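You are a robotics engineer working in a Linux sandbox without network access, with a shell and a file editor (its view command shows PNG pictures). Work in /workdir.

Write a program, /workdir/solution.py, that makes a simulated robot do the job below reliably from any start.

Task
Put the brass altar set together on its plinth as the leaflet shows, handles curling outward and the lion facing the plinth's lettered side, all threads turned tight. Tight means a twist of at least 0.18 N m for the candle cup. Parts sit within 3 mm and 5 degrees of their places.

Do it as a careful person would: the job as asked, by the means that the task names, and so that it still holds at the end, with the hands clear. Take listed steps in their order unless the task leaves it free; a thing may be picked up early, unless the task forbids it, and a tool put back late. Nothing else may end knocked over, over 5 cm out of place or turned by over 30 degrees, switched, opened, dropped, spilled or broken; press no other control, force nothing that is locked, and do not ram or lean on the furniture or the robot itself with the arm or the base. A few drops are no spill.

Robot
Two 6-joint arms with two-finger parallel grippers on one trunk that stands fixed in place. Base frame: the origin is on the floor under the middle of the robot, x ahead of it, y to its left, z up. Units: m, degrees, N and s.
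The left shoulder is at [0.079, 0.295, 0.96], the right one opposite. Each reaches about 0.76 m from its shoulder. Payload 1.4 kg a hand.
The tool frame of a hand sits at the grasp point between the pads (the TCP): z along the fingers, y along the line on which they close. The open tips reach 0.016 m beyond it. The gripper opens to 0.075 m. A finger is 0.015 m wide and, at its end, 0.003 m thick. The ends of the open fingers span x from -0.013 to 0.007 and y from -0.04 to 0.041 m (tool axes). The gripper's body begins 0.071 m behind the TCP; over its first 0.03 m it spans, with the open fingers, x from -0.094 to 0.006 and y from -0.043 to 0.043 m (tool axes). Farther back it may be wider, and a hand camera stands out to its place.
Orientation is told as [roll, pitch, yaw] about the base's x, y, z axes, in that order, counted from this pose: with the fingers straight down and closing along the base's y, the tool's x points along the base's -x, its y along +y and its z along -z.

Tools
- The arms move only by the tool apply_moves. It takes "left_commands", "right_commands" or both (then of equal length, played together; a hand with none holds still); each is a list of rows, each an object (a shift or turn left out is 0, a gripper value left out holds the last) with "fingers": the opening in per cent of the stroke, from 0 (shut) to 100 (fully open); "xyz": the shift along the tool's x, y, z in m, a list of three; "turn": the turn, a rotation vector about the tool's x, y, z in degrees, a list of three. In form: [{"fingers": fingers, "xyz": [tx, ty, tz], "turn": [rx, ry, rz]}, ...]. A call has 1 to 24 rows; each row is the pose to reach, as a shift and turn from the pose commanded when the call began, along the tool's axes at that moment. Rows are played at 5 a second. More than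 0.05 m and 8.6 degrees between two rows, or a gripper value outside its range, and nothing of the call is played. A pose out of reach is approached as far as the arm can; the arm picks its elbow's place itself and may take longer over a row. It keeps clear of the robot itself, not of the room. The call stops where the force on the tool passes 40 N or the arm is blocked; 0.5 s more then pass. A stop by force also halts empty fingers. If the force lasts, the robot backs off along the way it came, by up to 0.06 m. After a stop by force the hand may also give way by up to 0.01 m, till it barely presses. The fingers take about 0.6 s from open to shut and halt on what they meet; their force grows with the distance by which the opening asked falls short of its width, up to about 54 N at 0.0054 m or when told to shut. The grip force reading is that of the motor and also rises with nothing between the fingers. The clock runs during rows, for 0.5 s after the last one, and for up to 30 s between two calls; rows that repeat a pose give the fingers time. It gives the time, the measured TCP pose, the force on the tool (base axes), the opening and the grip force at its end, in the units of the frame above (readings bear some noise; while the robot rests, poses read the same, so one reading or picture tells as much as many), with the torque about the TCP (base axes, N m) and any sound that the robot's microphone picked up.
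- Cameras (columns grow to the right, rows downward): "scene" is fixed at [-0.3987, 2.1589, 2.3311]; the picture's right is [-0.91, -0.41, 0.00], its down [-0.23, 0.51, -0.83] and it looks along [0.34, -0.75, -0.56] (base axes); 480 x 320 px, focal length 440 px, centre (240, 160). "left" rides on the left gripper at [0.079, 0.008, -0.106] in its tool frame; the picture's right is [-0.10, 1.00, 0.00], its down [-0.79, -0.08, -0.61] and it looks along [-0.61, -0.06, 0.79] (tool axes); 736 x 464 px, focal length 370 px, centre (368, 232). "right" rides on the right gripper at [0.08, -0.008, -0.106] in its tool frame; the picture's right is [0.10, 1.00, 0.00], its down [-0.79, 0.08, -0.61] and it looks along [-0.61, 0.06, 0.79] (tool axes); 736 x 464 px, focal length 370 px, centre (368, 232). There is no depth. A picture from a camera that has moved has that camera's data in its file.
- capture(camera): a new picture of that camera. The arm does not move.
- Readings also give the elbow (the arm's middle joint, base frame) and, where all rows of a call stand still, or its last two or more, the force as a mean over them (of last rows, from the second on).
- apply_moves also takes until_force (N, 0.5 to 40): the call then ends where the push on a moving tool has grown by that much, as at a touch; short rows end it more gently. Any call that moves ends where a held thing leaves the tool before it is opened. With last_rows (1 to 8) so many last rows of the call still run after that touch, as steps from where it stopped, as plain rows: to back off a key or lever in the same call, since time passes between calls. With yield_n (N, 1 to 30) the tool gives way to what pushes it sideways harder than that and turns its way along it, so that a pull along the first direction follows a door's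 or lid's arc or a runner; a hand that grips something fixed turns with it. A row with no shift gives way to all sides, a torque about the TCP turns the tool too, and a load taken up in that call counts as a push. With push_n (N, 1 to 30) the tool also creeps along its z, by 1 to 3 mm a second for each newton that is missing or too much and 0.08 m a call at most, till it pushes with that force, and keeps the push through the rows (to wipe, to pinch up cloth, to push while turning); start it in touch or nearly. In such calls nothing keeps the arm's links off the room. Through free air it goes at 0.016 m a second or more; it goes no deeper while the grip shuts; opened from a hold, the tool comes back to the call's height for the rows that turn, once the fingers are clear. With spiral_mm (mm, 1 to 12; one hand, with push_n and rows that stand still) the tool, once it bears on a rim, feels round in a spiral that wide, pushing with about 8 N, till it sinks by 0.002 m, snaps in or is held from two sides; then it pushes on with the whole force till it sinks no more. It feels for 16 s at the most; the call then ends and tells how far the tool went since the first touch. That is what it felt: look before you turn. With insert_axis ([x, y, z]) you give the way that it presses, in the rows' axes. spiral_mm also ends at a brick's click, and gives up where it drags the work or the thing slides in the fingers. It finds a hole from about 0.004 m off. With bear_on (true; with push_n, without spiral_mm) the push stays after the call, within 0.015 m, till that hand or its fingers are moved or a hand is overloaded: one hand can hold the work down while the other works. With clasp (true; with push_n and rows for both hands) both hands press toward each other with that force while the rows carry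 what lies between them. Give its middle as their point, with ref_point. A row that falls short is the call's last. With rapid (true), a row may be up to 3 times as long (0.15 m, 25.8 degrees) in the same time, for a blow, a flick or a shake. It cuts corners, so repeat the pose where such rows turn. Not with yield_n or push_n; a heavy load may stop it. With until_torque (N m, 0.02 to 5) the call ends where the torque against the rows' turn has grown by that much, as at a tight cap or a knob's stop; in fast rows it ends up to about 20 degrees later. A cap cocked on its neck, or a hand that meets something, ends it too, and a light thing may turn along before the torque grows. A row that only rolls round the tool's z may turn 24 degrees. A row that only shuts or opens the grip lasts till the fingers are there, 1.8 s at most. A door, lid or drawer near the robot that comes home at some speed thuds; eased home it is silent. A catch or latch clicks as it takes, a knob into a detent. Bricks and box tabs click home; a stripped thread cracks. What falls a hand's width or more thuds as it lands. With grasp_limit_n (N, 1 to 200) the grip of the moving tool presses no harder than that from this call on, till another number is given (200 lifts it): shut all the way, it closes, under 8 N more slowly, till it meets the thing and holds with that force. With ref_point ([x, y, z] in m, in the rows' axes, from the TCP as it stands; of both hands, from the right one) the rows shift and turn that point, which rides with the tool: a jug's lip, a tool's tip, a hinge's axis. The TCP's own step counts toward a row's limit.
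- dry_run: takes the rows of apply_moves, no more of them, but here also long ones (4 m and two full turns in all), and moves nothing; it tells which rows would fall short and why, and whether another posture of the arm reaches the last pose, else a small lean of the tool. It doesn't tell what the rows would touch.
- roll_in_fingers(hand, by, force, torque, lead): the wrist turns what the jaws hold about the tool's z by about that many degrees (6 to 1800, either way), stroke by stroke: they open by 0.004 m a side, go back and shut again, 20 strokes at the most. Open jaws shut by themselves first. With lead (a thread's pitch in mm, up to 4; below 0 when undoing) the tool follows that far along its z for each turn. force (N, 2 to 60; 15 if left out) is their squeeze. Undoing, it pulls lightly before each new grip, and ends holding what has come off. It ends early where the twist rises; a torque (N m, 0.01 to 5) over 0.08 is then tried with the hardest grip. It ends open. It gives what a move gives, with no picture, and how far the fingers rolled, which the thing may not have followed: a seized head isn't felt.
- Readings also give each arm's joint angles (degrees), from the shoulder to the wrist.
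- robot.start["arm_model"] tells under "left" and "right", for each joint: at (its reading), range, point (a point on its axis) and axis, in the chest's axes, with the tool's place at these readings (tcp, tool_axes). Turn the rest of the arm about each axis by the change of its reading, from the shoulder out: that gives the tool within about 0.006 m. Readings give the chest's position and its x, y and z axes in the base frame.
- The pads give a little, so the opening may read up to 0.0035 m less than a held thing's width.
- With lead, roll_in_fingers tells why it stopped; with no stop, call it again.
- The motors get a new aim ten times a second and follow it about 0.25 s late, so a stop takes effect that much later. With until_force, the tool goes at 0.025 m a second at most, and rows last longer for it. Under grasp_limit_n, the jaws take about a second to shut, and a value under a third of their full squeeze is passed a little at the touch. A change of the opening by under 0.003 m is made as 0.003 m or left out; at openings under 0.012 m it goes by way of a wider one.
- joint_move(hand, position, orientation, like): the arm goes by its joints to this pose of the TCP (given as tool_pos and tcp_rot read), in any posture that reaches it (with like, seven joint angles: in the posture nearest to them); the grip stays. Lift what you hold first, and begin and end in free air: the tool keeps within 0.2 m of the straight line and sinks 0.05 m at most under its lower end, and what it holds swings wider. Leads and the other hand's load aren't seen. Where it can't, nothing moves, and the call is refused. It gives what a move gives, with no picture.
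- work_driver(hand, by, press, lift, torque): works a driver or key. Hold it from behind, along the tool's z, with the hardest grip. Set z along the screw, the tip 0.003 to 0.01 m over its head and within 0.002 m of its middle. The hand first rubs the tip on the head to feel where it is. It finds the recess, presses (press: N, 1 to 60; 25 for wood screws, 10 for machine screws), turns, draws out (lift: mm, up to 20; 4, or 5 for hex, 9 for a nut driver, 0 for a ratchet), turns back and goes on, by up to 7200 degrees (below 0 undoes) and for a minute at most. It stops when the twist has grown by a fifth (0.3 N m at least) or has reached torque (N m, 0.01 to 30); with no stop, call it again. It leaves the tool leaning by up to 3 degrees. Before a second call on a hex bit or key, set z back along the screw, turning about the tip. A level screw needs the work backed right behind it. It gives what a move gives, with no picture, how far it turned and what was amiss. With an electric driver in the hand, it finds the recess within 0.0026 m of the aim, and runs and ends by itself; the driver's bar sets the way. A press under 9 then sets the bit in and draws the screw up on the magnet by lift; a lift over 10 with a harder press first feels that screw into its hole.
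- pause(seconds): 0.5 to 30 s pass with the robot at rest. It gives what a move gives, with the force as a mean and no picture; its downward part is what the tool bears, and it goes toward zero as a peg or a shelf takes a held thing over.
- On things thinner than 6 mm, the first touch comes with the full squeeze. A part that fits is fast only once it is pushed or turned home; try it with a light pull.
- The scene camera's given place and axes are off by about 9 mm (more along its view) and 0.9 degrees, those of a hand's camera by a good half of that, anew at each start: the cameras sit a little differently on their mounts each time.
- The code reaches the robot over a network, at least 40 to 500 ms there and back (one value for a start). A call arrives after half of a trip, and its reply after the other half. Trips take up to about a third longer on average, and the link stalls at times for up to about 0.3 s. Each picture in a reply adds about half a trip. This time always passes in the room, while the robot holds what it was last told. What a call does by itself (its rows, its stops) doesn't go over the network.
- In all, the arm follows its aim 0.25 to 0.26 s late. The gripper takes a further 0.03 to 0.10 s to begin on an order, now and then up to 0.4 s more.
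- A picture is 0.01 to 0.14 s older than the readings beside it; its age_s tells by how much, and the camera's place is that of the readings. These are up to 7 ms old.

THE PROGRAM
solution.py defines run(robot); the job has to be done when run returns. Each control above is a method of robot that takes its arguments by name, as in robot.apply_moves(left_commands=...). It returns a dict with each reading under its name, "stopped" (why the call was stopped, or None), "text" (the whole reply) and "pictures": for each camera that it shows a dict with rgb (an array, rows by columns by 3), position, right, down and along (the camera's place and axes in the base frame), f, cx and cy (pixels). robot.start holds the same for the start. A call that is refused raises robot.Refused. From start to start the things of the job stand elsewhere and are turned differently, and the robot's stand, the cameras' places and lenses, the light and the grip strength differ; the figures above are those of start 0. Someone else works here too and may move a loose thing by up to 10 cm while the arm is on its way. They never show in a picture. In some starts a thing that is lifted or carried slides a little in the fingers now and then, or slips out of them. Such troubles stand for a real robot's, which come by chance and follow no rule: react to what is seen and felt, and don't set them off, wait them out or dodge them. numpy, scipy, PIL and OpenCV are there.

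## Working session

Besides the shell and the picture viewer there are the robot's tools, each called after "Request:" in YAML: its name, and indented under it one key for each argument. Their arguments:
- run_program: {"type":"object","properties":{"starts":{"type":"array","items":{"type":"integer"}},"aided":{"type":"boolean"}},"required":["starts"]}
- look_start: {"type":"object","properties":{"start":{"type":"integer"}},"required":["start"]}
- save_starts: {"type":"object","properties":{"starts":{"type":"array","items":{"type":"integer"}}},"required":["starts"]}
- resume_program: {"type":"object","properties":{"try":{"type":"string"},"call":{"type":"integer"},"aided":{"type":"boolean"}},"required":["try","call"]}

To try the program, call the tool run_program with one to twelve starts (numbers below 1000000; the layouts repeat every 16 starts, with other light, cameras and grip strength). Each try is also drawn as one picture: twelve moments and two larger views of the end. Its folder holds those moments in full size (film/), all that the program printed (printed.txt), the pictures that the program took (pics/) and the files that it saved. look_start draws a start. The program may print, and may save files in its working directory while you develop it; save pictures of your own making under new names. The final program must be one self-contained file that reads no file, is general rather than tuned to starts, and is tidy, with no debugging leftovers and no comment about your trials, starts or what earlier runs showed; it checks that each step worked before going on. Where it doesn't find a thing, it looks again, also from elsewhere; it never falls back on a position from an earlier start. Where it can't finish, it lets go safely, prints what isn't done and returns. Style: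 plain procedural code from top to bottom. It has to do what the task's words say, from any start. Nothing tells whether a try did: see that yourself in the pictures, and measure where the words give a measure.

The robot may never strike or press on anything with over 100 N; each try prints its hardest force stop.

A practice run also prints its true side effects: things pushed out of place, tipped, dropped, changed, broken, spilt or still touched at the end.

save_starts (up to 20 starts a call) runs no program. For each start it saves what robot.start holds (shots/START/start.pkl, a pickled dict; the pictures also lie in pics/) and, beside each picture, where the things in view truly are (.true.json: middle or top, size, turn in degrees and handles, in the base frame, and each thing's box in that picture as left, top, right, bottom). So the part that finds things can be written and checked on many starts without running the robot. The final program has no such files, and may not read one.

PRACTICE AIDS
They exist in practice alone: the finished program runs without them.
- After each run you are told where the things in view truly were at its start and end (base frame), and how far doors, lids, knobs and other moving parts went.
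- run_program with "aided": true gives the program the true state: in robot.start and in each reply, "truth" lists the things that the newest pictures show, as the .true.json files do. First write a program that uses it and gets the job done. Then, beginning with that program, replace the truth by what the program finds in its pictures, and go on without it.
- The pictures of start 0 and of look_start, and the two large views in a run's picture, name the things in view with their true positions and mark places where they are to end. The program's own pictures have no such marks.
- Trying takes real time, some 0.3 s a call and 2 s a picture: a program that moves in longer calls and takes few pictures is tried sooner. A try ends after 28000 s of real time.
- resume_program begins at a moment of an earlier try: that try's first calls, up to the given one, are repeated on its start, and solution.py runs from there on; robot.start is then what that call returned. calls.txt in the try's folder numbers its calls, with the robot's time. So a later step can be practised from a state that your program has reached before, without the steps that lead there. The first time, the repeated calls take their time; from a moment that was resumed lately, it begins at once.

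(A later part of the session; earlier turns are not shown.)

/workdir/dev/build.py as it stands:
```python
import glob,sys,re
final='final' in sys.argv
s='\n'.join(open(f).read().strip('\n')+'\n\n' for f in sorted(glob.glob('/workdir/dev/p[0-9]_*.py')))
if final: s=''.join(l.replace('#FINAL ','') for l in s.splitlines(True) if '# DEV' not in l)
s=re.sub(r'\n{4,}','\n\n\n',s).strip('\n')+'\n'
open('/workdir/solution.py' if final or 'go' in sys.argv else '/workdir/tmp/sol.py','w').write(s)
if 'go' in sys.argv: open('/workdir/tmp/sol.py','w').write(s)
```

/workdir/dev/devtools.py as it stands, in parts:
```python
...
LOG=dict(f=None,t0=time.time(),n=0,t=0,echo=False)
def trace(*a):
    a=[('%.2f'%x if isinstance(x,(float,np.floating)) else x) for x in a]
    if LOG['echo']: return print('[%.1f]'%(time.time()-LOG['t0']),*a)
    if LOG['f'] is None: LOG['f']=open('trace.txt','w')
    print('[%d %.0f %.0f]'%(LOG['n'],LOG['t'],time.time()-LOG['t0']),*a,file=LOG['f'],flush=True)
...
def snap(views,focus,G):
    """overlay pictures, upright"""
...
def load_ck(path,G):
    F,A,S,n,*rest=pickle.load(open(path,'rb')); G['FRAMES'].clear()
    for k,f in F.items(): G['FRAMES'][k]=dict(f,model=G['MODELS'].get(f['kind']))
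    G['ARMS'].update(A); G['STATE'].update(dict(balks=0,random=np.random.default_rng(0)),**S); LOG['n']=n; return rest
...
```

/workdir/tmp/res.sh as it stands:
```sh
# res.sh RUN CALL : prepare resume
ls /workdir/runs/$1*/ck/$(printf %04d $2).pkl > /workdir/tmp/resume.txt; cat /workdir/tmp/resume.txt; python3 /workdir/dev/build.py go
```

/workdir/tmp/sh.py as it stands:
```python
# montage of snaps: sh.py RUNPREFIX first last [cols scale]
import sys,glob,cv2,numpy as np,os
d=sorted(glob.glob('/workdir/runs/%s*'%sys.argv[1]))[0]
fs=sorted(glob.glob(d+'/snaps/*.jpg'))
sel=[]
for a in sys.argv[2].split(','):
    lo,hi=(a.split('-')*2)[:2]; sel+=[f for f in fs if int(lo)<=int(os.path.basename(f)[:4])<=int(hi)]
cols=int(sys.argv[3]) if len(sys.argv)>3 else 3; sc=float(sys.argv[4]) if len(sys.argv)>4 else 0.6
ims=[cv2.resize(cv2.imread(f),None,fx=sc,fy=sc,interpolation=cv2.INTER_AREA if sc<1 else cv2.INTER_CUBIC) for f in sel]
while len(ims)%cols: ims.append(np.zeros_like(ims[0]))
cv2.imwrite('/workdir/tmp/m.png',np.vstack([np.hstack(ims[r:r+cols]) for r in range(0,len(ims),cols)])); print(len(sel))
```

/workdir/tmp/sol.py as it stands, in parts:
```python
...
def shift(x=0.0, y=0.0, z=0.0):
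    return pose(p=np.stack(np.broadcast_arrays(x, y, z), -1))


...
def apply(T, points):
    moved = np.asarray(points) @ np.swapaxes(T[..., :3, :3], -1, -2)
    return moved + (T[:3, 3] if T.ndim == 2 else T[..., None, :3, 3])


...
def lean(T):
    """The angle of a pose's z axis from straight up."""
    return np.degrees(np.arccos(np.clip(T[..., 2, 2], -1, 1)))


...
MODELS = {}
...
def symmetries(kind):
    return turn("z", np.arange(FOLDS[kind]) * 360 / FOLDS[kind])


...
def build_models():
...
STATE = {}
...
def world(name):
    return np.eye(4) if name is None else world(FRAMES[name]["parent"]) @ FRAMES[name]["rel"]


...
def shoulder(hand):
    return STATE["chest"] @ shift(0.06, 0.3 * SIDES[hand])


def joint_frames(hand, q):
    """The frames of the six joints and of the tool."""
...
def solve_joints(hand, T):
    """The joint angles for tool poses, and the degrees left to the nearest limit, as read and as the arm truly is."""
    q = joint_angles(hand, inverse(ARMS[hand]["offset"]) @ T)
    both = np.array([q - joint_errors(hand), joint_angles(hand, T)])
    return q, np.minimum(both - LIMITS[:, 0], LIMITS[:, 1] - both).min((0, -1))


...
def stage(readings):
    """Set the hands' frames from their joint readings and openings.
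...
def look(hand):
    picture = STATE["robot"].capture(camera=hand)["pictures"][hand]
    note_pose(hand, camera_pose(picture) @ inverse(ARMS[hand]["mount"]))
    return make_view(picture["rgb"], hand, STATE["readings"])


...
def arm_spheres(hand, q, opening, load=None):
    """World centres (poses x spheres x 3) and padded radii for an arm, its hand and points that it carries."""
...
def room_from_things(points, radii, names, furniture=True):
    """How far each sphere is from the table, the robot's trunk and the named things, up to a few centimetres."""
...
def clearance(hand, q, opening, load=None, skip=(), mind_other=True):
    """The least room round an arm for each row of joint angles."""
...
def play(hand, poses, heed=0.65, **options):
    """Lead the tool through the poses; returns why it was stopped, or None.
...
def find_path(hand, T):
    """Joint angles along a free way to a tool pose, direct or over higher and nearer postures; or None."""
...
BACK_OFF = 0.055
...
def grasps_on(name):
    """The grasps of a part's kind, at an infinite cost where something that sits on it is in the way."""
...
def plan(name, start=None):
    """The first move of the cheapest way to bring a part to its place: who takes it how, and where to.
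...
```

View /workdir/runs/044_start43/film.png

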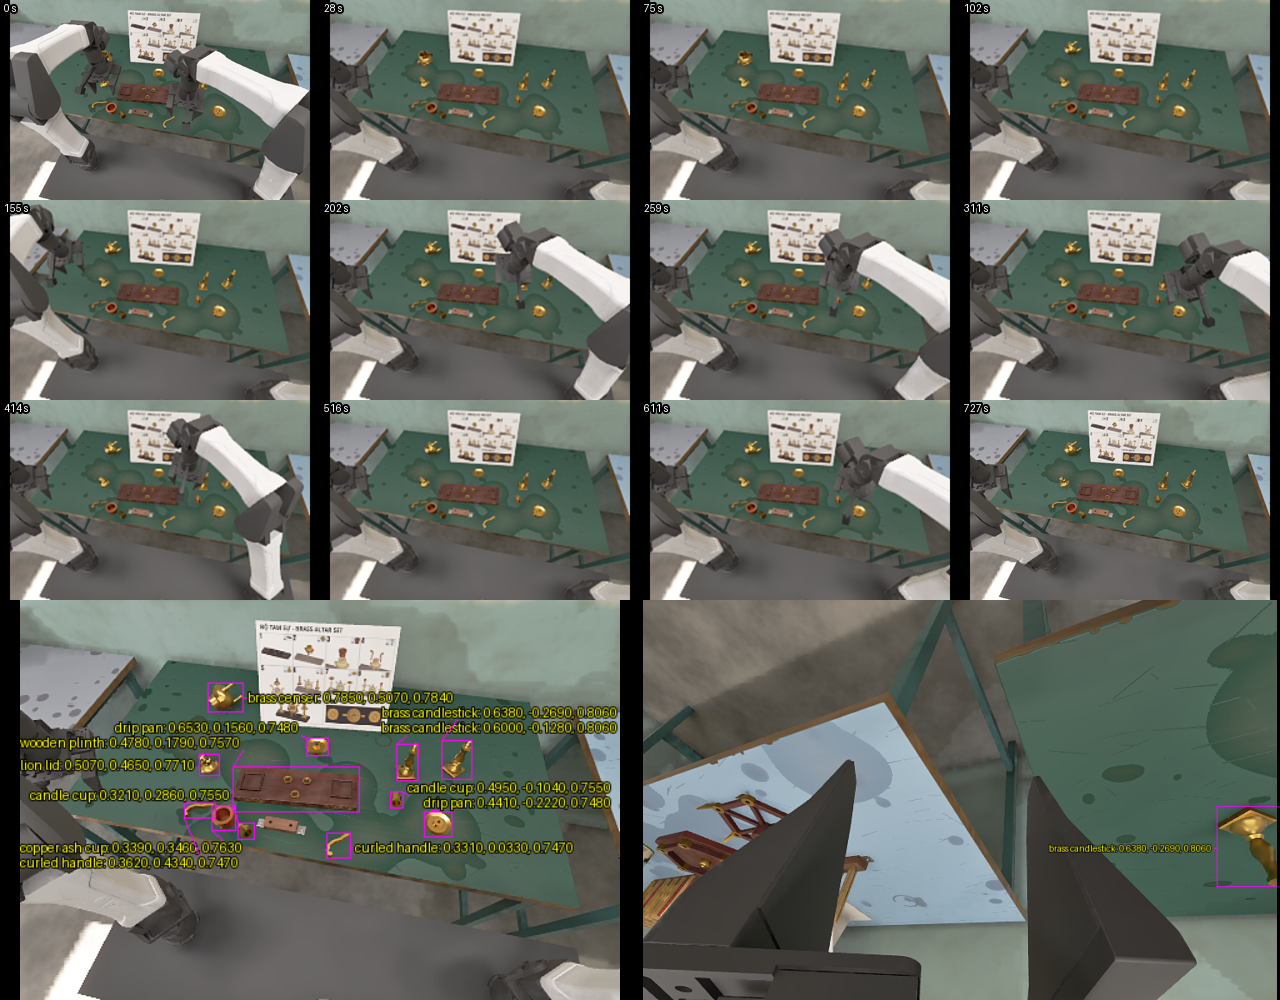

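```bash
cd /workdir; grep -vE "lock|sight|  try" runs/044_start43/trace.txt | cut -c1-250 | head -24; sed -n 14,26p runs/044_start43/calls.log | cut -c1-200; sed -n 26,40p runs/044_start43/calls.txt; python3 tmp/sh.py 044_start43 30-40 2 1; ls runs/044_start43/pics | sed -n 10,22p; ls runs/044_start43/film
```

```text
[28 41 86] plinth 8 [   0.99 1057.      0.95    0.79  910.      0.84]
[28 41 90] leaflet 0.86 [0.84 0.17] 4.00
[28 41 236] calibrated 12 [ 0.34 -0.06  0.01  2.63  1.22  4.74] [ 0.21 -0.03 -0.01 -0.26  1.03  1.07] [0.96 0.96 0.93 0.96 0.92 0.96 0.97 0.99 0.87 0.99 0.96 0.99 0.79]
[28 41 281] calibrated 12 [ 0.33 -0.08  0.01  2.64  1.22  4.72] [ 0.2  -0.02 -0.01 -0.26  1.02  1.07] [0.96 0.96 0.95 0.96 0.94 0.96 0.96 0.99 0.87 0.98 0.95 0.99 0.78]
[28 41 308] calibrated 12 [ 0.33 -0.08  0.01  2.64  1.22  4.74] [ 0.2  -0.04 -0.01 -0.26  1.03  1.06] [0.95 0.96 0.94 0.96 0.94 0.96 0.96 0.99 0.87 0.98 0.96 0.99 0.78]
[28 41 310] leaflet 0.87 [0.84 0.17] 4.00
[28 41 312] CK censer
[28 41 326] MOVE censer left table 1.04 57.00 59.33 60.00
[32 79 364]   see [0.04 0.04 0.04 0.05] censer 0.01/210 [-0.26  0.07  0.   -0.02  0.16 -0.1 ] [ 0.09 -1.16  0.01 -0.09 -0.04  0.56]
[33 79 367]   see [0.26 0.22 0.2  0.21] censer 0.14/209 [-0.24 -0.12  0.02 -0.    0.03  0.  ] [ 1.79 -0.21 -0.01 -0.01  0.26 -1.34]
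[33 79 367] SETBACK the censer is not where it should be
[60 115 419] review 12 censer 0.02/454 ash cup 0.96/290 handle 1 0.94/364 handle 2 0.96/206 lid 0.92/384 candlestick 1 0.96/764 candlestick 2 0.97/918 drip pan 1 0.87/486 drip pan 2 0.99/380 candle cup 1 0.99/419 candle cup 2 0.95/237 plinth 0.99/119
[60 115 419]   confirm censer 0.02 448
[60 115 419] forget censer
[60 115 420]   confirm censer 0.05 1008
[60 115 420]   misfit lid [168.38 119.43 -38.55] 168.65
[60 115 420]   misfit candlestick 1 [ 150.6  -319.56  -26.78] 42.25
[60 115 420]   misfit candlestick 2 [ 135.04 -436.43  -26.62] 4.34
[60 115 420]   misfit drip pan 1 [-197.93   47.42 -104.56] 0.49
[60 115 420]   misfit drip pan 2 [  52.67  283.71 -104.89] 0.16
[60 115 420]   misfit candle cup 1 [-143.21  165.01 -123.61] 78.48
[60 115 420]   misfit candle cup 2 [-279.04  414.62 -123.08] 78.75
[60 115 436] CK censer
[60 115 443] SETBACK the censer cannot be brought to its place from where it seems to be
23 right 4 [1.2, 1.3, 0.5] [0.01, -0.05, 0.0] [11.4, -9.1, 0.0, 108.2, 80.3, 90.3, 11.5] 0.075 
25 right 6 [-1.0, -1.6, -1.5] [0.02, 0.01, 0.0] [48.4, 11.6, 0.0, 86.6, 80.0, 90.7, 38.2] 0.075 
27 right 4 [-2.6, -1.9, -1.6] [0.02, 0.05, 0.0] [38.7, 22.2, 0.0, 73.7, 64.9, 100.4, 27.5] 0.075 
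29 right 15 [1.7, -1.4, 0.8] [-0.02, 0.01, -0.02] [-50.9, -2.6, 0.0, 99.2, 70.0, 90.7, -23.9] 0.075 
30 left 1 [0.1, 0.4, -0.5] [0.08, -0.03, 0.03] [-51.4, -2.4, 0.0, 99.6, 69.5, 90.2, -24.4] 0.075 
31 left 11 [-2.0, -1.4, 0.4] [-0.05, 0.07, 0.0] [-29.5, 44.4, 0.0, 87.2, -6.8, 55.9, -26.1] 0.075 
34 left 1 [-1.5, -0.6, 0.5] [0.01, 0.02, 0.04] [-29.4, 44.4, 0.0, 87.2, -6.8, 55.9, -26.1] 0.075 
35 right 1 [0.5, -0.6, 0.5] [-0.03, -0.04, -0.03] [-51.0, -2.6, 0.0, 99.2, 70.1, 90.7, -24.0] 0.075 
36 left 11 [1.7, 0.8, 0.7] [-0.01, -0.03, 0.03] [-40.9, -1.0, 0.0, 100.7, 77.2, 88.6, -35.7] 0.075 
38 left 4 [-1.0, -0.8, -1.3] [-0.04, 0.05, -0.02] [-29.1, 9.2, 0.0, 89.9, 58.0, 82.2, -23.0] 0.075 
40 left 6 [2.8, -0.1, 0.7] [-0.03, -0.01, -0.01] [9.0, 3.6, 0.0, 96.1, 56.1, 92.4, 3.9] 0.075 
42 left 5 [0.9, 0.2, 1.2] [-0.01, 0.0, -0.01] [13.4, -11.7, 0.0, 110.4, 78.0, 89.1, 8.9] 0.075 
44 left 5 [-0.9, 1.8, -0.9] [-0.01, 0.01, -0.05] [50.0, 11.0, 0.0, 86.3, 78.3, 89.8, 35.8] 0.075 
26 38.8 s capture
27 40.6 s apply_moves
28 40.9 s capture
29 74.7 s apply_moves
30 75.7 s apply_moves
31 78.8 s apply_moves
32 79.0 s capture
33 80.5 s capture
34 82.7 s apply_moves
35 83.6 s apply_moves
36 86.7 s apply_moves
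37 86.9 s capture
38 88.8 s apply_moves
39 89.0 s capture
40 91.3 s apply_moves
2
009_left.png
011_left.json
011_left.png
014_left.json
014_left.png
016_left.json
016_left.png
018_left.json
018_left.png
022_right.json
022_right.png
024_right.json
024_right.png
00_0s.png
01_28s.png
02_75s.png
03_102s.png
04_155s.png
05_202s.png
06_259s.png
07_311s.png
08_414s.png
09_516s.png
10_611s.png
11_727s.png
```

View /workdir/tmp/m.png

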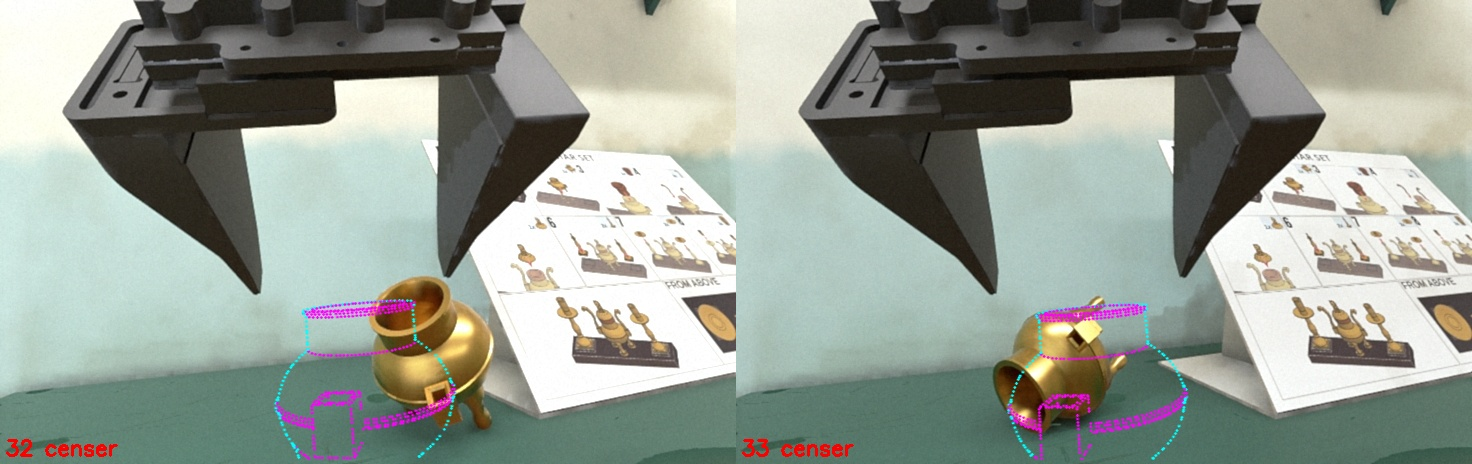

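```bash
cd /workdir; ls runs/044_start43/ck; bash tmp/res.sh 044_start43 28; touch tmp/exp_on; cat > tmp/exp.py <<'E'
import devtools
_h='left'; _n='censer'
_m=plan(_n); _goal=world(_n)@_m['grip']['grasp']@shift(z=-BACK_OFF)
_p=find_path(_h,_goal); _T=joint_frames(_h,_p)[-1]
_pts,_r=arm_spheres(_h,_p,0.075)
trace(np.c_[_T[:,:3,3]*1e3,1e3*room_from_things(_pts,_r,['censer'],False).min(1)], world(_n)[:3,3])
for _t in _T:
    play(_h,[_t]); snap([look(_h)],_n,globals()); trace(1e3*(world(_h)-_t)[:3,3])
E
```

```text
0028.pkl
0060.pkl
0088.pkl
0116.pkl
0144.pkl
0172.pkl
0200.pkl
0220.pkl
0248.pkl
0276.pkl
0300.pkl
0328.pkl
0356.pkl
/workdir/runs/044_start43/ck/0028.pkl
```

Request:
resume_program:
  try: "044_start43"
  call: 30

```text
start 43: the program ran to its end; ended at 104 s after 23 calls; force stops 0; side effects: none; picture: runs/045_start43/film.png
truly, at the start (base frame, m): wooden plinth middle [0.478, 0.179, 0.757], turned -85.0 degrees; brass censer middle [0.664, 0.507, 0.788], turned 155.0 degrees; copper ash cup middle [0.339, 0.346, 0.763], turned 91.0 degrees; lion lid middle [0.507, 0.465, 0.771], turned -171.0 degrees; curled handle middle [0.331, 0.033, 0.747], turned -131.0 degrees; brass candlestick middle [0.6, -0.128, 0.806], turned 10.0 degrees; drip pan middle [0.653, 0.156, 0.748], turned 173.0 degrees; curled handle middle [0.362, 0.434, 0.747], turned -153.0 degrees; drip pan middle [0.441, -0.222, 0.748], turned 22.0 degrees; candle cup middle [0.321, 0.286, 0.755], turned 54.0 degrees; candle cup middle [0.495, -0.104, 0.755], turned 4.0 degrees
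truly, at the end (base frame, m): wooden plinth middle [0.478, 0.179, 0.757], turned -85.0 degrees; brass censer middle [0.769, 0.525, 0.784], turned -161.0 degrees; copper ash cup middle [0.339, 0.346, 0.763], turned 91.0 degrees; lion lid middle [0.507, 0.465, 0.771], turned -171.0 degrees; curled handle middle [0.331, 0.033, 0.747], turned -131.0 degrees; brass candlestick middle [0.6, -0.128, 0.806], turned 10.0 degrees; drip pan middle [0.653, 0.156, 0.748], turned 173.0 degrees; curled handle middle [0.362, 0.434, 0.747], turned -153.0 degrees; brass candlestick middle [0.638, -0.269, 0.806], turned 48.0 degrees; drip pan middle [0.441, -0.222, 0.748], turned 22.0 degrees; candle cup middle [0.321, 0.286, 0.755], turned 54.0 degrees; candle cup middle [0.495, -0.104, 0.755], turned 4.0 degrees
Not done: censer, ash cup, handle 1, handle 2, lid, candlestick 1, candlestick 2, drip pan 1, drip pan 2, candle cup 1, candle cup 2
```

```bash
cd /workdir; cat runs/045_start43/trace.txt | cut -c1-200; python3 tmp/sh.py 045_start43 30-60 4 0.5
```

```text
[28 0 72] [[ 255.84  533.19  994.5  1000.  ]
 [ 291.33  546.18  982.12 1000.  ]
 [ 327.63  556.57  969.64 1000.  ]
 [ 364.56  564.17  957.02 1000.  ]
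 [ 401.93  568.75  944.2  1000.  ]
 [ 439.45  570.04  931.12 1000.  ]
 [ 476.82  567.77  917.73 1000.  ]
 [ 513.6   561.64  903.94 1000.  ]
 [ 549.25  551.34  889.67 1000.  ]
 [ 583.06  536.61  874.85   47.97]
 [ 614.14  517.28  859.38   26.08]] [0.67 0.51 0.74]
[30 86 81] [-1.97 -3.03  0.24]
[32 88 83] [ 0.03 -0.16  0.69]
[34 89 85] [-1.35 -0.61 -0.26]
[36 90 87] [ 1.65 -1.81  0.6 ]
[38 92 89] [0.14 0.28 0.75]
[40 93 93] [-0.55 -1.61  1.54]
[42 94 95] [ 0.94 -0.25  0.22]
[44 96 98] [ 0.24 -0.11 -0.6 ]
[46 97 100] [ 0.66  0.4  -0.67]
[48 98 104] [-0.18  0.74  0.61]
[50 100 107] [-1.03  0.14  1.58]
11
```

View /workdir/tmp/m.png

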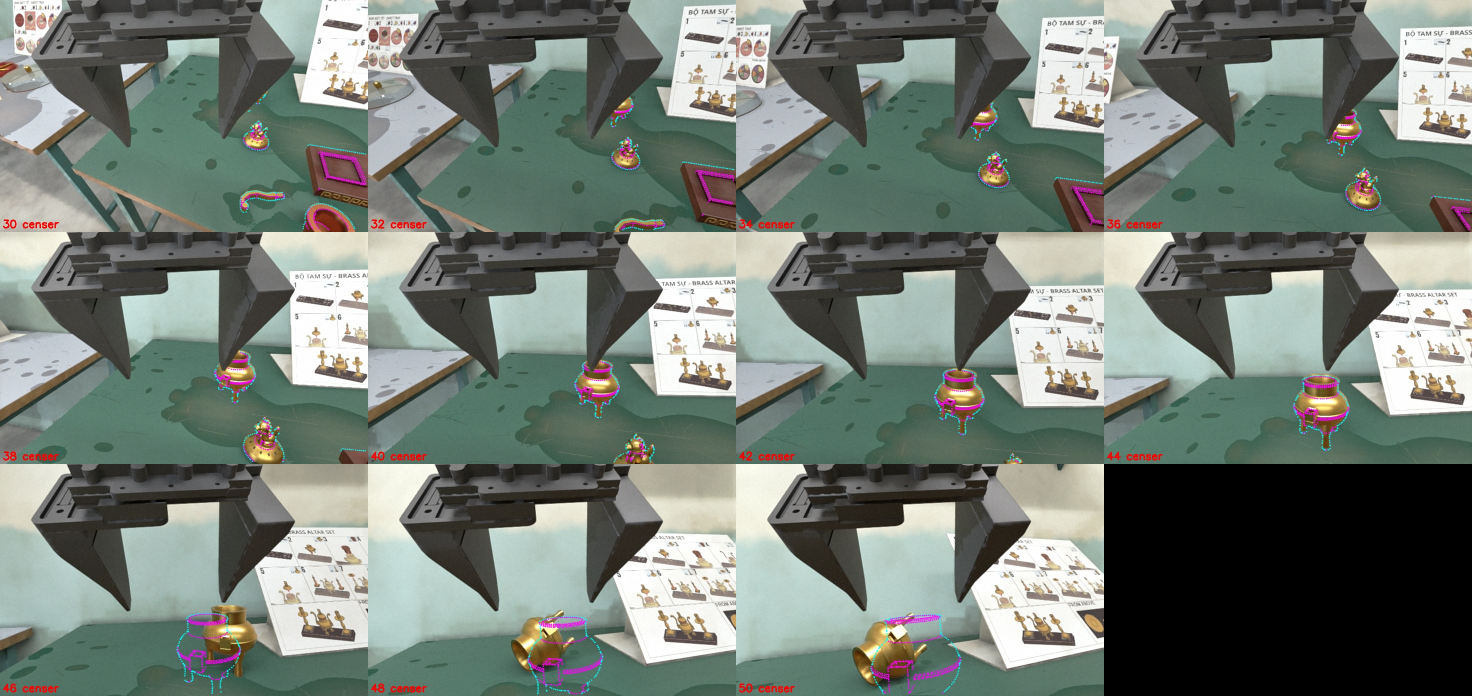

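```bash
cd /workdir; rm tmp/exp_on; grep -n "censer" dev/p2_shapes.py | head; sed -n '/^def censer/,/^def /p' dev/p2_shapes.py; cat > tmp/t31.py <<'E'
import os; os.environ['OPENBLAS_NUM_THREADS']='1'
import sys,glob,re; sys.path.insert(0,'tmp'); sys.path.insert(0,'dev')
import sol, devtools, numpy as np
from sol import *
G=vars(sol); devtools.LOG['echo']=True
build_models()
devtools.load_ck('runs/044_start43/ck/0060.pkl',G); stage(STATE['readings'])
W=world('censer'); print(W, apply(W,MODELS['censer']['centre']), apply(W,[0,0,0.095]), shoulder('left')[:3,3])
tools,widths,costs=grasps_on('censer')
T=(symmetries('censer')[:,None]@tools).reshape(-1,4,4); T=W@T
q,m=solve_joints('left',T)
k=np.argsort(-m)[:12]
for i in k: print(m[i],q[i],180-lean(T[i]),clearance('left',q[i][None],0.073,None,['censer'],False))
print([ (lean(r), r[2,3]) for r in MODELS['censer']['rests']])
E
python3 tmp/t31.py
```

```text
22:def censer_solids():
94:    "censer": (censer_solids, 1.0, "brass"),
111:FOLDS = {"censer": 1, "ash cup": 24, "handle": 1, "lid": 1, "candlestick": 4, "drip pan": 24, "candle cup": 24,
116:    "censer": ("plinth", shift(z=PLINTH_TOP * MM), 0.006),
117:    "ash cup": ("censer", shift(z=0.063), 0.034),
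118:    "handle 1": ("censer", shift(0.0494, 0, 0.051), 0.015),
119:    "handle 2": ("censer", shift(-0.0494, 0, 0.051) @ turn("z", 180), 0.015),
def censer_solids():
    body = [(0, 22), (16, 22.5)] + curve([(25, 26), (31, 31), (38.2, 38), (42, 46), (43.7, 52.2)]) + \
        [(44.5, 53.2), (44.5, 54.6)] + curve([(43.7, 55.5), (41.1, 63), (36.4, 70), (27.7, 77.4)]) + \
        [(27.7, 94.4), (29, 95.9), (29, 97), (24.5, 97), (23.3, 92), (23.3, 51.5), (0, 51.5)]
    socket = [(-7, 47.8), (0, 47.8), (0, SOCKET_TOP), (-1.7, SOCKET_TOP), (-3.1, 62.5), (-3.1, 51), (-7, 51)]
    leg = [(0, 0), (3.6, 0)] + curve([(6, 2), (5.9, 6), (5.2, 12), (4.9, 18), (5.7, 24), (8.1, 30)]) + [(0, 36)]
    return [lathe(body)] + [moulding(rectangle(7.4, 7.4), socket, shift(x)) for x in (-SOCKET_X, SOCKET_X)] + \
        [lathe(leg, turn("z", a) @ shift(32), 24) for a in LEG_HEADINGS]


def ash_cup_solids():
[[-0.75  0.29 -0.59  0.82]
 [-0.35  0.59  0.73  0.47]
 [ 0.56  0.75 -0.34  0.8 ]
 [ 0.    0.    0.    1.  ]] [0.79 0.51 0.78] [0.76 0.54 0.77] [0.06 0.3  0.96]
16.967074402189553 [-19.71  86.21  54.71 -43.28  73.65 -63.9 ] 82.67581712481855 [-0.03]
16.17876199841139 [-16.83  84.25  54.14 -36.39  85.49 -64.21] 78.04762406308497 [-0.02]
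10.999707579618793 [-22.57  90.75  49.89 -47.78  61.88 -62.33] 87.47849306092066 [-0.03]
10.011644530625595 [-21.69  82.35  49.19 -21.44  65.7  -61.16] 71.75328763223396 [-0.01]
5.977711605121399 [-24.34  86.4   46.21 -27.78  54.49 -59.22] 77.98368043014199 [-0.02]
5.951792773431045 [-18.95  81.41  46.33 -12.95  77.03 -61.67] 65.88843733163596 [-0.01]
5.650736540862525 [-17.42  93.68  49.05 -46.2  109.13 112.33] 83.83715236360968 [-0.06]
3.622427539759741 [-22.15  87.3   52.41 -33.42  89.39 114.3 ] 73.71464683986896 [-0.04]
3.287526070920535 [-20.43  97.67  44.44 -49.44  96.84 111.22] 87.3539330599688 [-0.06]
3.2673204373498237 [-14.5   92.01  48.06 -38.92 121.2  114.7 ] 80.4864235212579 [-0.05]
2.6552113649445417 [-23.96  85.01  44.01  -9.22  81.51 115.13] 60.56028576414829 [-0.02]
2.311763816180701 [-19.27  83.84  55.03 -28.26 101.19 115.61] 69.80455229763675 [-0.03]
[(np.float64(65.16854756080768), np.float64(0.019126135165916856)), (np.float64(74.28921200313647), np.float64(0.028410989723796867)), (np.float64(74.2892120031365), np.float64(0.028410989723796888)), (np.float64(110.05843714253871), np.float64(0.060477045315284056)), (np.float64(110.05843714253868), np.float64(0.06047704531528405)), (np.float64(110.05843714253868), np.float64(0.06047704531528404)), (np.float64(110.05843714253868), np.float64(0.06047704531528404)), (np.float64(110.05843714253866), np.float64(0.060477045315284014)), (np.float64(110.05843714253868), np.float64(0.060477045315284035)), (np.float64(110.05843714253868), np.float64(0.06047704531528404)), (np.float64(110.05843714253868), np.float64(0.06047704531528404)), (np.float64(81.76912183628207), np.float64(0.036372329381688384)), (np.float64(81.76912183628207), np.float64(0.03637232938168838)), (np.float64(56.001932168064315), np.float64(0.017120911559106913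)), (np.float64(56.001932168064315), np.float64(0.017120911559106913)), (np.float64(180.0), np.float64(0.097)), (np.float64(0.0), np.float64(0.0)), (np.float64(131.88493524009456), np.float64(0.08635089887937936)), (np.float64(131.88493524009456), np.float64(0.08635089887937937)), (np.float64(89.99999999999999), np.float64(0.05679999999999998)), (np.float64(89.99999999999999), np.float64(0.05679999999999999))]
```

```bash
cd /workdir; sed -n 1,159p dev/p2_shapes.py
```

```text
# ---------------------------------------------------------------- the things, in mm, each on its own foot

LEG_HEADINGS = (-90, 30, 150)
PLINTH_TOP = 27.0
SOCKET_X, SOCKET_TOP = 49.4, 66.0


def plinth_solids():
    """The lettered side faces -y."""
    edge = [(2 * np.cos(a) - 2, PLINTH_TOP - 2 + 2 * np.sin(a)) for a in np.radians(np.arange(0, 91, 18))]
    frame = [(-1, 27), (0, 27), (0, 33.6), (-3.2, 33.6), (-5.1, 31.3), (-5.1, 27), (-1, 27)]
    return [moulding(rectangle(174.9, 54.9), [(-5, 4), (0, 4)] + edge + [(-5, PLINTH_TOP)])] + \
        [moulding(rectangle(30.8, 30.8), frame, shift(x)) for x in (-130, 130)]


def ring_solids():
    ring = [(11, 27), (12.1, 27), (12.1, 32.7), (8.9, 32.7), (6.8, 29.8), (6.8, 27), (11, 27)]
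    return [lathe(ring, turn("z", a) @ shift(32), 40) for a in LEG_HEADINGS]


def censer_solids():
    body = [(0, 22), (16, 22.5)] + curve([(25, 26), (31, 31), (38.2, 38), (42, 46), (43.7, 52.2)]) + \
        [(44.5, 53.2), (44.5, 54.6)] + curve([(43.7, 55.5), (41.1, 63), (36.4, 70), (27.7, 77.4)]) + \
        [(27.7, 94.4), (29, 95.9), (29, 97), (24.5, 97), (23.3, 92), (23.3, 51.5), (0, 51.5)]
    socket = [(-7, 47.8), (0, 47.8), (0, SOCKET_TOP), (-1.7, SOCKET_TOP), (-3.1, 62.5), (-3.1, 51), (-7, 51)]
    leg = [(0, 0), (3.6, 0)] + curve([(6, 2), (5.9, 6), (5.2, 12), (4.9, 18), (5.7, 24), (8.1, 30)]) + [(0, 36)]
    return [lathe(body)] + [moulding(rectangle(7.4, 7.4), socket, shift(x)) for x in (-SOCKET_X, SOCKET_X)] + \
        [lathe(leg, turn("z", a) @ shift(32), 24) for a in LEG_HEADINGS]


def ash_cup_solids():
    return [lathe([(0, 0), (19.7, 0), (22.4, 2.7), (22.4, 34), (29, 34), (29, 46), (20.8, 46), (19.6, 42.1),
                   (19.6, 3), (0, 3)])]


def handle_solids():
    """The curl points along +x."""
    inner = [(4.1, 15.1), (3.4, 30.1), (-3.5, 48.2), (-2.3, 63.2), (4.6, 74.5), (15.8, 77.5)]
    outer = [(14.7, 83.2), (0.6, 79.9), (-8.6, 65.4), (-9.7, 48.3), (-2.9, 30.1), (-4.1, 15.1)]
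    return [moulding(inner + outer, slab(-7, 7), turn("x", 90)),
            lathe([(0, -7.5), (5.6, -7.5), (5.6, 7.5), (0, 7.5)], turn("x", 90) @ shift(15.6, 77.2), 32),
            moulding(rectangle(4.1, 4), [(-3, 0), (-0.9, 0), (0, 1.5), (0, 16), (-3, 16)])]


def lid_solids():
    """The lion faces -y."""
    dome = [(0, 0), (17, 0), (18.5, 1.5), (18.5, 8), (28.9, 8)] + \
        curve([(28.9, 10.9), (26.7, 15), (23.3, 19), (18.4, 23), (13.9, 26.3)]) + [(0, 26.3)]
    lion = [spheroid((0, -4.6, 54.2), 8.4), spheroid((0, -12.6, 52.4), 4.8), spheroid((0, -2.9, 39.5), 8.1, 8.6),
            spheroid((0, 4.7, 33), 8.6, 10, (0, 1, 0)), spheroid((0, 13.9, 44.1), 3.4, 8.9, (0, 0.26, 1))]
    lion += [spheroid((7.5 * k, -2.9, 61.3), 1.5, 3.1) for k in (-1, 1)]
    lion += [spheroid((5.1 * k, -9.1, 33.3), 2.5, 8.5) for k in (-1, 1)]
    lion += [spheroid((8 * np.sin(a), 1.1, 52.2 + 8 * np.cos(a)), 2.7) for a in np.radians(np.arange(-3, 4) * 41.3)]
    return [lathe(dome)] + lion


def candlestick_solids():
    stem = [(0, 4)] + curve([(21.5, 10.7), (20.4, 15), (17.1, 20), (12.3, 24.6), (6.4, 28)]) + \
        [(6.4, 29), (10.4, 32), (10.4, 32.8), (6.4, 37.1)] + \
        curve([(8.5, 42), (11.2, 48), (12.5, 54), (12.8, 60), (10.5, 66), (8.5, 72), (7.8, 80), (7.6, 90)]) + \
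        [(8.8, 95.1), (12, 99.5), (12, 104.2), (3.9, 104.2), (3.9, 130), (2.3, 131.7), (0, 131.7)]
    return [moulding(rectangle(24.8, 24.8), [(-5, 0), (0, 0), (0, 7.3), (-1.6, 10.7), (-5, 10.7)]),
            lathe(stem, sectors=48)]


def pan_solids():
    return [lathe([(4.2, 0), (27, 0), (36, 5.9), (36, 7.2), (25.8, 1.9), (11.9, 1.9), (11.9, 16), (4.2, 16), (4.2, 0)])]


def candle_cup_solids():
    return [lathe([(4.6, 10), (4.6, 0), (11.3, 0), (13.5, 13.7), (14.7, 17.9), (14.8, 32.8), (15.8, 37), (10.7, 37),
                   (10.7, 17.3), (4.6, 17.3), (4.6, 10)], sectors=48)]


def dressed_candlestick_solids():
    """A candlestick with its drip pan and its candle cup on it."""
    riders = zip(pan_solids() + candle_cup_solids(), (104.2, 122))
    return candlestick_solids() + [dict(solid, T=shift(z=height)) for solid, height in riders]


def leaflet_solids():
    return [moulding([(-97, 0), (97, 0), (10, 265), (2, 265)], slab(-210, 210), turn("x", 90))]


# A finger's cross-sections in the tool frame: z, x from and to, inner and outer face.
FINGER = [(-60, -90, 6.5, 4.7, 26.3), (-44, -66, 6.4, 3.8, 20.2), (-28, -48.3, 6.2, 2.9, 13.5),
          (-12, -33.6, 6.1, 1.8, 7.1), (-2, -19.3, 6, 0, 5.5), (6, -13.2, 6, 0, 4), (14, -4.9, 5.9, -0.1, 2.6)]

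# Kind: its solids, the step of its distance grid, and its material.
SHAPES = {
    "plinth": (plinth_solids, 1.2, "wood"),
    "rings": (ring_solids, 0.8, "brass"),
    "censer": (censer_solids, 1.0, "brass"),
    "ash cup": (ash_cup_solids, 0.8, "copper"),
    "handle": (handle_solids, 0.6, "brass"),
    "lid": (lid_solids, 0.8, "brass"),
    "candlestick": (candlestick_solids, 0.8, "brass"),
    "drip pan": (pan_solids, 0.6, "brass"),
    "candle cup": (candle_cup_solids, 0.6, "brass"),
    "dressed candlestick": (dressed_candlestick_solids, 1.0, "brass"),
    "block": (lambda: [box(-45, 45, -15.5, 15.5, 0, 20), box(-61, 61, -11, 11, 0, 3)], 1.5, "wood"),
    "leaflet": (leaflet_solids, 5.0, "paper"),
    "finger +": (lambda: [stack(FINGER)], 1.0, "grey"),
    "finger -": (lambda: [stack([(z, a, b, -d, -c) for z, a, b, c, d in FINGER])], 1.0, "grey"),
    "palm": (lambda: [box(-94, 10, -66, 66, -92, -57), box(-73, -15, -29, 29, -200, -92)], 3.0, "grey"),
}
MODELS = {}

# How many turns about its own axis leave a kind of part as it was; a round one is tried in 24.
FOLDS = {"censer": 1, "ash cup": 24, "handle": 1, "lid": 1, "candlestick": 4, "drip pan": 24, "candle cup": 24,
         "dressed candlestick": 4}

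# In the leaflet's order: each part, what it sits on, its pose there, and how far it is lowered into it.
PLACES = {
    "censer": ("plinth", shift(z=PLINTH_TOP * MM), 0.006),
    "ash cup": ("censer", shift(z=0.063), 0.034),
    "handle 1": ("censer", shift(0.0494, 0, 0.051), 0.015),
    "handle 2": ("censer", shift(-0.0494, 0, 0.051) @ turn("z", 180), 0.015),
    "lid": ("ash cup", shift(z=0.038), 0.008),
    "candlestick 1": ("plinth", shift(0.13, 0, PLINTH_TOP * MM), 0.007),
    "candlestick 2": ("plinth", shift(-0.13, 0, PLINTH_TOP * MM), 0.007),
    "drip pan 1": ("candlestick 1", shift(z=0.1042), 0.027),
    "drip pan 2": ("candlestick 2", shift(z=0.1042), 0.027),
    "candle cup 1": ("candlestick 1", shift(z=0.1202), 0.011),
    "candle cup 2": ("candlestick 2", shift(z=0.1202), 0.011),
}
PARTS = {name: name.rstrip(" 12") for name in PLACES}


def symmetries(kind):
    return turn("z", np.arange(FOLDS[kind]) * 360 / FOLDS[kind])


def headings(kind, rest, step=15):
    """A rest pose turned about the vertical, in all the ways that differ."""
    return turn("z", np.arange(0, 360 / (FOLDS[kind] if abs(rest[2, 2]) > 0.99 else 1), step)) @ rest


def rest_poses(kind):
    """The poses in which a part lies still on a level surface, with its centre over the origin."""
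    centre = MODELS[kind]["centre"]
    planes = ConvexHull(MODELS[kind]["hull"] - centre).equations
    planes = planes[((-planes[:, 3:] * planes[:, :3]) @ planes[:, :3].T + planes[:, 3]).max(1) < 1e-5]
    rests = []
    for plane in planes[np.argsort(-planes[:, 3])]:
        if all((symmetries(kind)[:, :3, :3] @ plane[:3] @ T[2, :3]).min() > -np.cos(np.radians(20)) for T in rests):
            R = Rotation.align_vectors([-UP], [plane[:3]])[0].as_matrix()
            rests.append(pose(R, -plane[3] * UP - R @ centre))
    return rests


def build_models():
    for kind, (solids, step, paint) in SHAPES.items():
        MODELS[kind] = dict(build_model(solids(), step), paint=paint)
    for kind in FOLDS:
        MODELS[kind]["rests"] = rest_poses(kind)
    unshaded = MODELS["plinth"]["p"][:, 2] > 0.02
    MODELS["plinth"].update({key: MODELS["plinth"][key][unshaded] for key in ("p", "piece", "n1", "n2", "crease")})
```

```bash
cd /workdir; for s in 38 39 40 44 50; do echo == $s; grep -E "MOVE|SETB|SCREWED|DRAW|SHORT|stopped stopped.*(held|force)|forget|closed 0" runs/044_start$s/trace.txt | grep -B1 -A2 -E "SETB" | cut -c1-150 | grep -v "^--"; done
```

```text
== 38
[28 37 66] SETBACK Traceback (most recent call last):
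[56 78 366] MOVE censer left table 1.03 57.00 59.33 60.00
[85 145 448] MOVE censer left place 0.03 57.00 40.00 40.00
[239 350 835] MOVE handle 2 left table 3.37 7.00 40.19 39.82
[245 365 850] SETBACK the handle 2 is not where it should be
[272 398 909] forget handle 2
[272 398 916] MOVE handle 2 left table 3.42 8.00 29.82 29.82
== 39
[204 367 855] stopped stopped in row 7 (left hand): the held thing left the tool; the comman
[204 367 855] SETBACK the left arm was stopped on its way: stopped in row 7 (left hand): the held thing left the tool; the commanded pose is now the m
[234 408 926] forget handle 2
[234 408 931] MOVE handle 2 left table 4.50 7.00 39.82 39.82
[418 736 1549] MOVE candlestick 2 left place 1.23 24.00 70.12 69.87
[466 821 1692] SETBACK the candlestick 2 does not sit well
[466 821 1693] MOVE candlestick 2 left place 0.55 25.00 40.17 39.82
[532 934 1886] MOVE drip pan 1 right place 0.32 23.80 40.00 39.91
== 40
[362 522 1356] MOVE candlestick 1 right place 0.51 15.60 30.17 30.00
[378 556 1392] SETBACK the fingers did not close on the candlestick 1
[378 556 1397] MOVE candlestick 1 right place 0.53 25.00 40.03 40.00
[418 606 1490] MOVE candlestick 2 left place 0.61 25.00 50.06 50.00
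== 44
[408 668 1530] MOVE drip pan 1 left place 0.28 23.80 35.40 35.00
[412 689 1559] SETBACK no free way for the left arm
[412 689 1560] MOVE drip pan 1 right place 0.29 23.80 35.37 35.00
[459 760 1691] MOVE drip pan 2 right place 0.68 23.80 50.24 50.00
[646 1221 2797] MOVE candle cup 2 left place 0.53 29.50 29.22 55.13
[660 1244 2855] SETBACK the candle cup 2 is not where it should be
[661 1255 2865] stopped stopped in row 1 (left hand): the held thing left the tool; the comman
[661 1255 2865] SETBACK the left arm was stopped on its way: stopped in row 1 (left hand): the held thing left the tool; the commanded pose is now the
[691 1296 2965] forget candle cup 2
[691 1296 3056] MOVE candle cup 2 left other hand 2.71 37.00 49.62 68.54
== 50
[330 547 1274] stopped stopped in row 4 (right hand): the held thing left the tool; the comma
[330 547 1274] SETBACK the right arm was stopped on its way: stopped in row 4 (right hand): the held thing left the tool; the commanded pose is now th
[361 589 1357] forget candlestick 2
[361 589 1366] MOVE candlestick 2 right place 1.13 25.00 60.00 59.84
[667 1290 2894] stopped stopped in row 1 (left hand): the held thing left the tool; the comman
[667 1290 2894] SETBACK the left arm was stopped on its way: stopped in row 1 (left hand): the held thing left the tool; the commanded pose is now the
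[697 1331 3002] forget candle cup 2
[697 1331 3006] MOVE candle cup 2 left place 0.33 29.50 39.39 40.02
```

```bash
cd /workdir; for s in 37 38 39 40 44 49 50; do grep -E "swung" runs/044_start$s/trace.txt | sed 's/.*swung//; s/[][]//g' | awk -v s=$s '{h=sqrt($1*$1+$2*$2); if(h>H)H=h; if($3>Z)Z=$3; if($3<z)z=$3} END{print s, NR, "max lateral",H,"z",z,Z}'; grep -E "twist|SCREWED" runs/044_start$s/trace.txt | awk '{printf "%s ", ($4=="twist")? $5 : "| "$9" ||"}'; echo; done; tail -qn1 runs/044_*/trace.txt | cut -c1-20
```

```text
37 42 max lateral 3.2803 z -4.41 3.35
0.19 0.28 0.33 0.45 | -0.27 || 0.15 0.20 0.30 0.25 0.39 0.50 | 0.18 || 
38 42 max lateral 3.14269 z -3.65 2.89
0.06 0.26 0.33 0.44 | 0.15 || 0.12 0.29 0.32 0.37 | 0.25 || 
39 48 max lateral 2.24876 z -5.26 3.59
0.02 0.27 0.40 | -0.09 || 0.15 0.19 0.30 0.34 | 0.14 || 
40 45 max lateral 2.01229 z -3.1 2.94
0.09 0.21 0.21 0.32 0.23 0.18 0.14 0.27 0.32 0.34 | -0.32 || 0.06 0.22 0.08 0.23 0.32 0.36 | -0.36 || 
44 44 max lateral 2.47929 z -3.35 2.23
0.11 0.19 0.19 0.25 0.37 0.36 | -0.55 || 0.06 0.18 0.34 0.30 0.24 0.17 0.08 0.16 0.30 0.40 0.39 | -0.41 || 
49 47 max lateral 2.09057 z -4.7 4.7
0.29 0.30 0.34 | 0.16 || 0.04 0.07 0.09 0.04 0.06 0.07 0.07 0.06 0.12 0.08 0.07 0.02 0.06 0.05 0.10 0.17 0.26 0.30 0.41 | -0.13 || 
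50 42 max lateral 2.64592 z -2.22 1.86
0.01 0.20 0.26 0.30 0.35 0.44 | 0.15 || 0.12 0.30 0.29 | -0.13 || 
[860 1641 3688] revi
[986 1806 3820] revi
[964 2008 4185] revi
[883 1574 3608] revi
[356 701 1382] SETBA
[874 1795 4057] revi
[908 1869 4090] revi
[848 1758 3854] revi
```

```bash
cd /workdir; sed -n '/^\[362 .*MOVE/,/^\[378 .*MOVE/p' runs/044_start40/trace.txt | cut -c1-260; echo; sed -n '/^\[418 .*MOVE/,/^\[466 .*MOVE/p' runs/044_start39/trace.txt | grep -v lower | cut -c1-100,200-330;  echo; sed -n '/^\[408 .*MOVE/,/^\[412 .*MOVE/p' runs/044_start44/trace.txt | cut -c1-200; echo; grep -E "sight|plinth" runs/044_start38/trace.txt | head -28 | cut -c1-90
```

```text
[362 522 1356] MOVE candlestick 1 right place 0.51 15.60 30.17 30.00
[367 545 1380]   see [1.62 1.65] candlestick 2 0.97/224 drip pan 2 0.94/49 candlestick 1 0.94/122 [-0.08  0.19  0.05 -0.08  0.13  0.02] [-0.24 -0.16  0.01 -0.09  0.2  -0.43]
[369 547 1384]   see [1.68] candlestick 2 0.95/216 drip pan 2 0.91/32 candlestick 1 0.98/123 [-0.09  0.19  0.03 -0.13  0.07  0.04] [-0.37 -0.07  0.04 -0.06  0.26 -0.13]
[374 552 1388] grasp error [-0.38  0.09 -0.29  0.26  0.14 -0.21]
[375 553 1389] closed 21.80 15.60 58.10
[378 556 1392] SETBACK the fingers did not close on the candlestick 1
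[378 556 1392] CK candlestick 1
[378 556 1397] MOVE candlestick 1 right place 0.53 25.00 40.03 40.00

[418 736 1549] MOVE candlestick 2 left place 1.23 24.00 70.12 69.87
[423 755 1568]   see [1.31 1.29] candlestick 1 0.71/147 candlestick 2 0.78/187 [-0.15  0.18  0.09  0
[426 758 1571]   see [1.26] candlestick 1 0.63/24 candlestick 2 0.77/202 [ 0.04  0.22  0.06  0.04  0
[430 764 1575] grasp error [ 0.19  0.34  0.16  0.02  0.2  -0.1 ]
[431 765 1577] closed 23.10 24.00 49.90
[433 767 1580]   see [1.42 1.41] candlestick 2 0.83/209 [0. 0. 0. 0. 0. 0.] [-1.75 -0.18 -0.57 -0.  
[435 779 1601]   watch 2.99 0.36 [-0.6  -0.76  0.24] 0.01
[439 788 1629]   see [1.31 1.3  1.31 1.28] censer 0.50/105 ash cup 0.62/21 handle 2 0.74/215 lid 0.6.25 -0.01  0.44  0.08 -0.09 -0.56] [-0.88  0.62  1.91 -0.22 -1.37  0.07]
[442 795 1641]   see [1.31] censer 0.51/102 ash cup 0.56/15 handle 2 0.74/216 lid 0.65/93 candlestic 0.01 -0.06 -0.59] [-0.22  0.13  0.59  0.48 -0.48  0.26]
[461 815 1678]   see [1.23] censer 0.53/120 ash cup 0.46/19 handle 2 0.75/175 lid 0.67/101 candlesti  0.07  0.02 -0.62] [ 0.11  0.39 -0.15  0.04 -0.38  0.2 ]
[461 815 1678] seated? [3.13 0.45 0.92] 1.09
[466 821 1692]   see [1.29 1.28 1.28 1.29] censer 0.64/137 ash cup 0.79/21 handle 2 0.77/217 lid 0.7.28 -0.02  0.46  0.14  0.01 -0.62] [ 0.68  1.41 -0.7   0.54  0.42 -0.38]
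[466 821 1692] PLACED candlestick 2
[466 821 1692]   misfit candlestick 2 [3.55 1.58 0.22] 0.74
[466 821 1692] SETBACK the candlestick 2 does not sit well
[466 821 1692] CK candlestick 2
[466 821 1693] MOVE candlestick 2 left place 0.55 25.00 40.17 39.82

[408 668 1530] MOVE drip pan 1 left place 0.28 23.80 35.40 35.00
[412 689 1559] SETBACK no free way for the left arm
[412 689 1559] CK drip pan 1
[412 689 1560] MOVE drip pan 1 right place 0.29 23.80 35.37 35.00

[28 37 59]   sight left 0 [ 0.95 54.    0.63  0.26 82.    0.27]
[28 37 59]   sight left 1 [  0.95  55.     0.56   0.27 111.     0.31]
[28 37 59]   sight left 0 [  0.97  88.     0.93   0.72 106.     0.81]
[28 37 59]   sight left 1 [  0.94  91.     0.94   0.05 122.     0.05]
[28 37 60]   sight left 0 [  0.98 195.     0.97   0.9  144.     0.89]
[28 37 60]   sight left 1 [  0.98 195.     0.98   0.   145.     0.  ]
[28 37 60]   sight left 0 [  0.97  91.     0.95   0.75 105.     0.71]
[28 37 60]   sight left 1 [  0.97  90.     0.95   0.   102.     0.  ]
[28 37 61]   sight left 0 [  0.97 114.     0.95   0.     0.     0.  ]
[28 37 61]   sight left 1 [  0.97 114.     0.96   0.     0.     0.  ]
[28 37 62]   sight left 0 [  0.99 202.     0.97   0.91 158.     0.93]
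[28 37 62]   sight left 1 [  0.99 202.     0.97   0.   153.     0.  ]
[28 37 63]   sight right 0 [0. 0. 0. 0. 0. 0.]
[28 37 63]   sight right 1 [0. 0. 0. 0. 0. 0.]
[28 37 63]   sight right 0 [0. 0. 0. 0. 0. 0.]
[28 37 63]   sight right 1 [0. 0. 0. 0. 0. 0.]
[28 37 64]   sight right 0 [ 0.92 71.    0.76  0.26 70.    0.35]
[28 37 64]   sight right 1 [ 0.96 68.    0.88  0.06 69.    0.12]
[28 37 64]   sight right 0 [ 0.43 28.    0.33  0.74 28.    0.83]
[28 37 65]   sight right 1 [ 0.4  34.    0.32  0.54 39.    0.59]
[28 37 65]   sight right 0 [0.   0.   0.85 0.   0.   0.  ]
[28 37 65]   sight right 1 [0.   0.   0.86 0.   0.   0.  ]
[28 37 66]   sight right 0 [  0.96 137.     0.63   0.03 117.     0.04]
[28 37 66]   sight right 1 [  0.96 137.     0.62   0.12 117.     0.16]
    good = find_plinth(views, priors)
  File "solution.py", line 1125, in find_plinth
    raise Setback("the plinth is not seen by both hands")
<run_path>.Setback: the plinth is not seen by both hands
```

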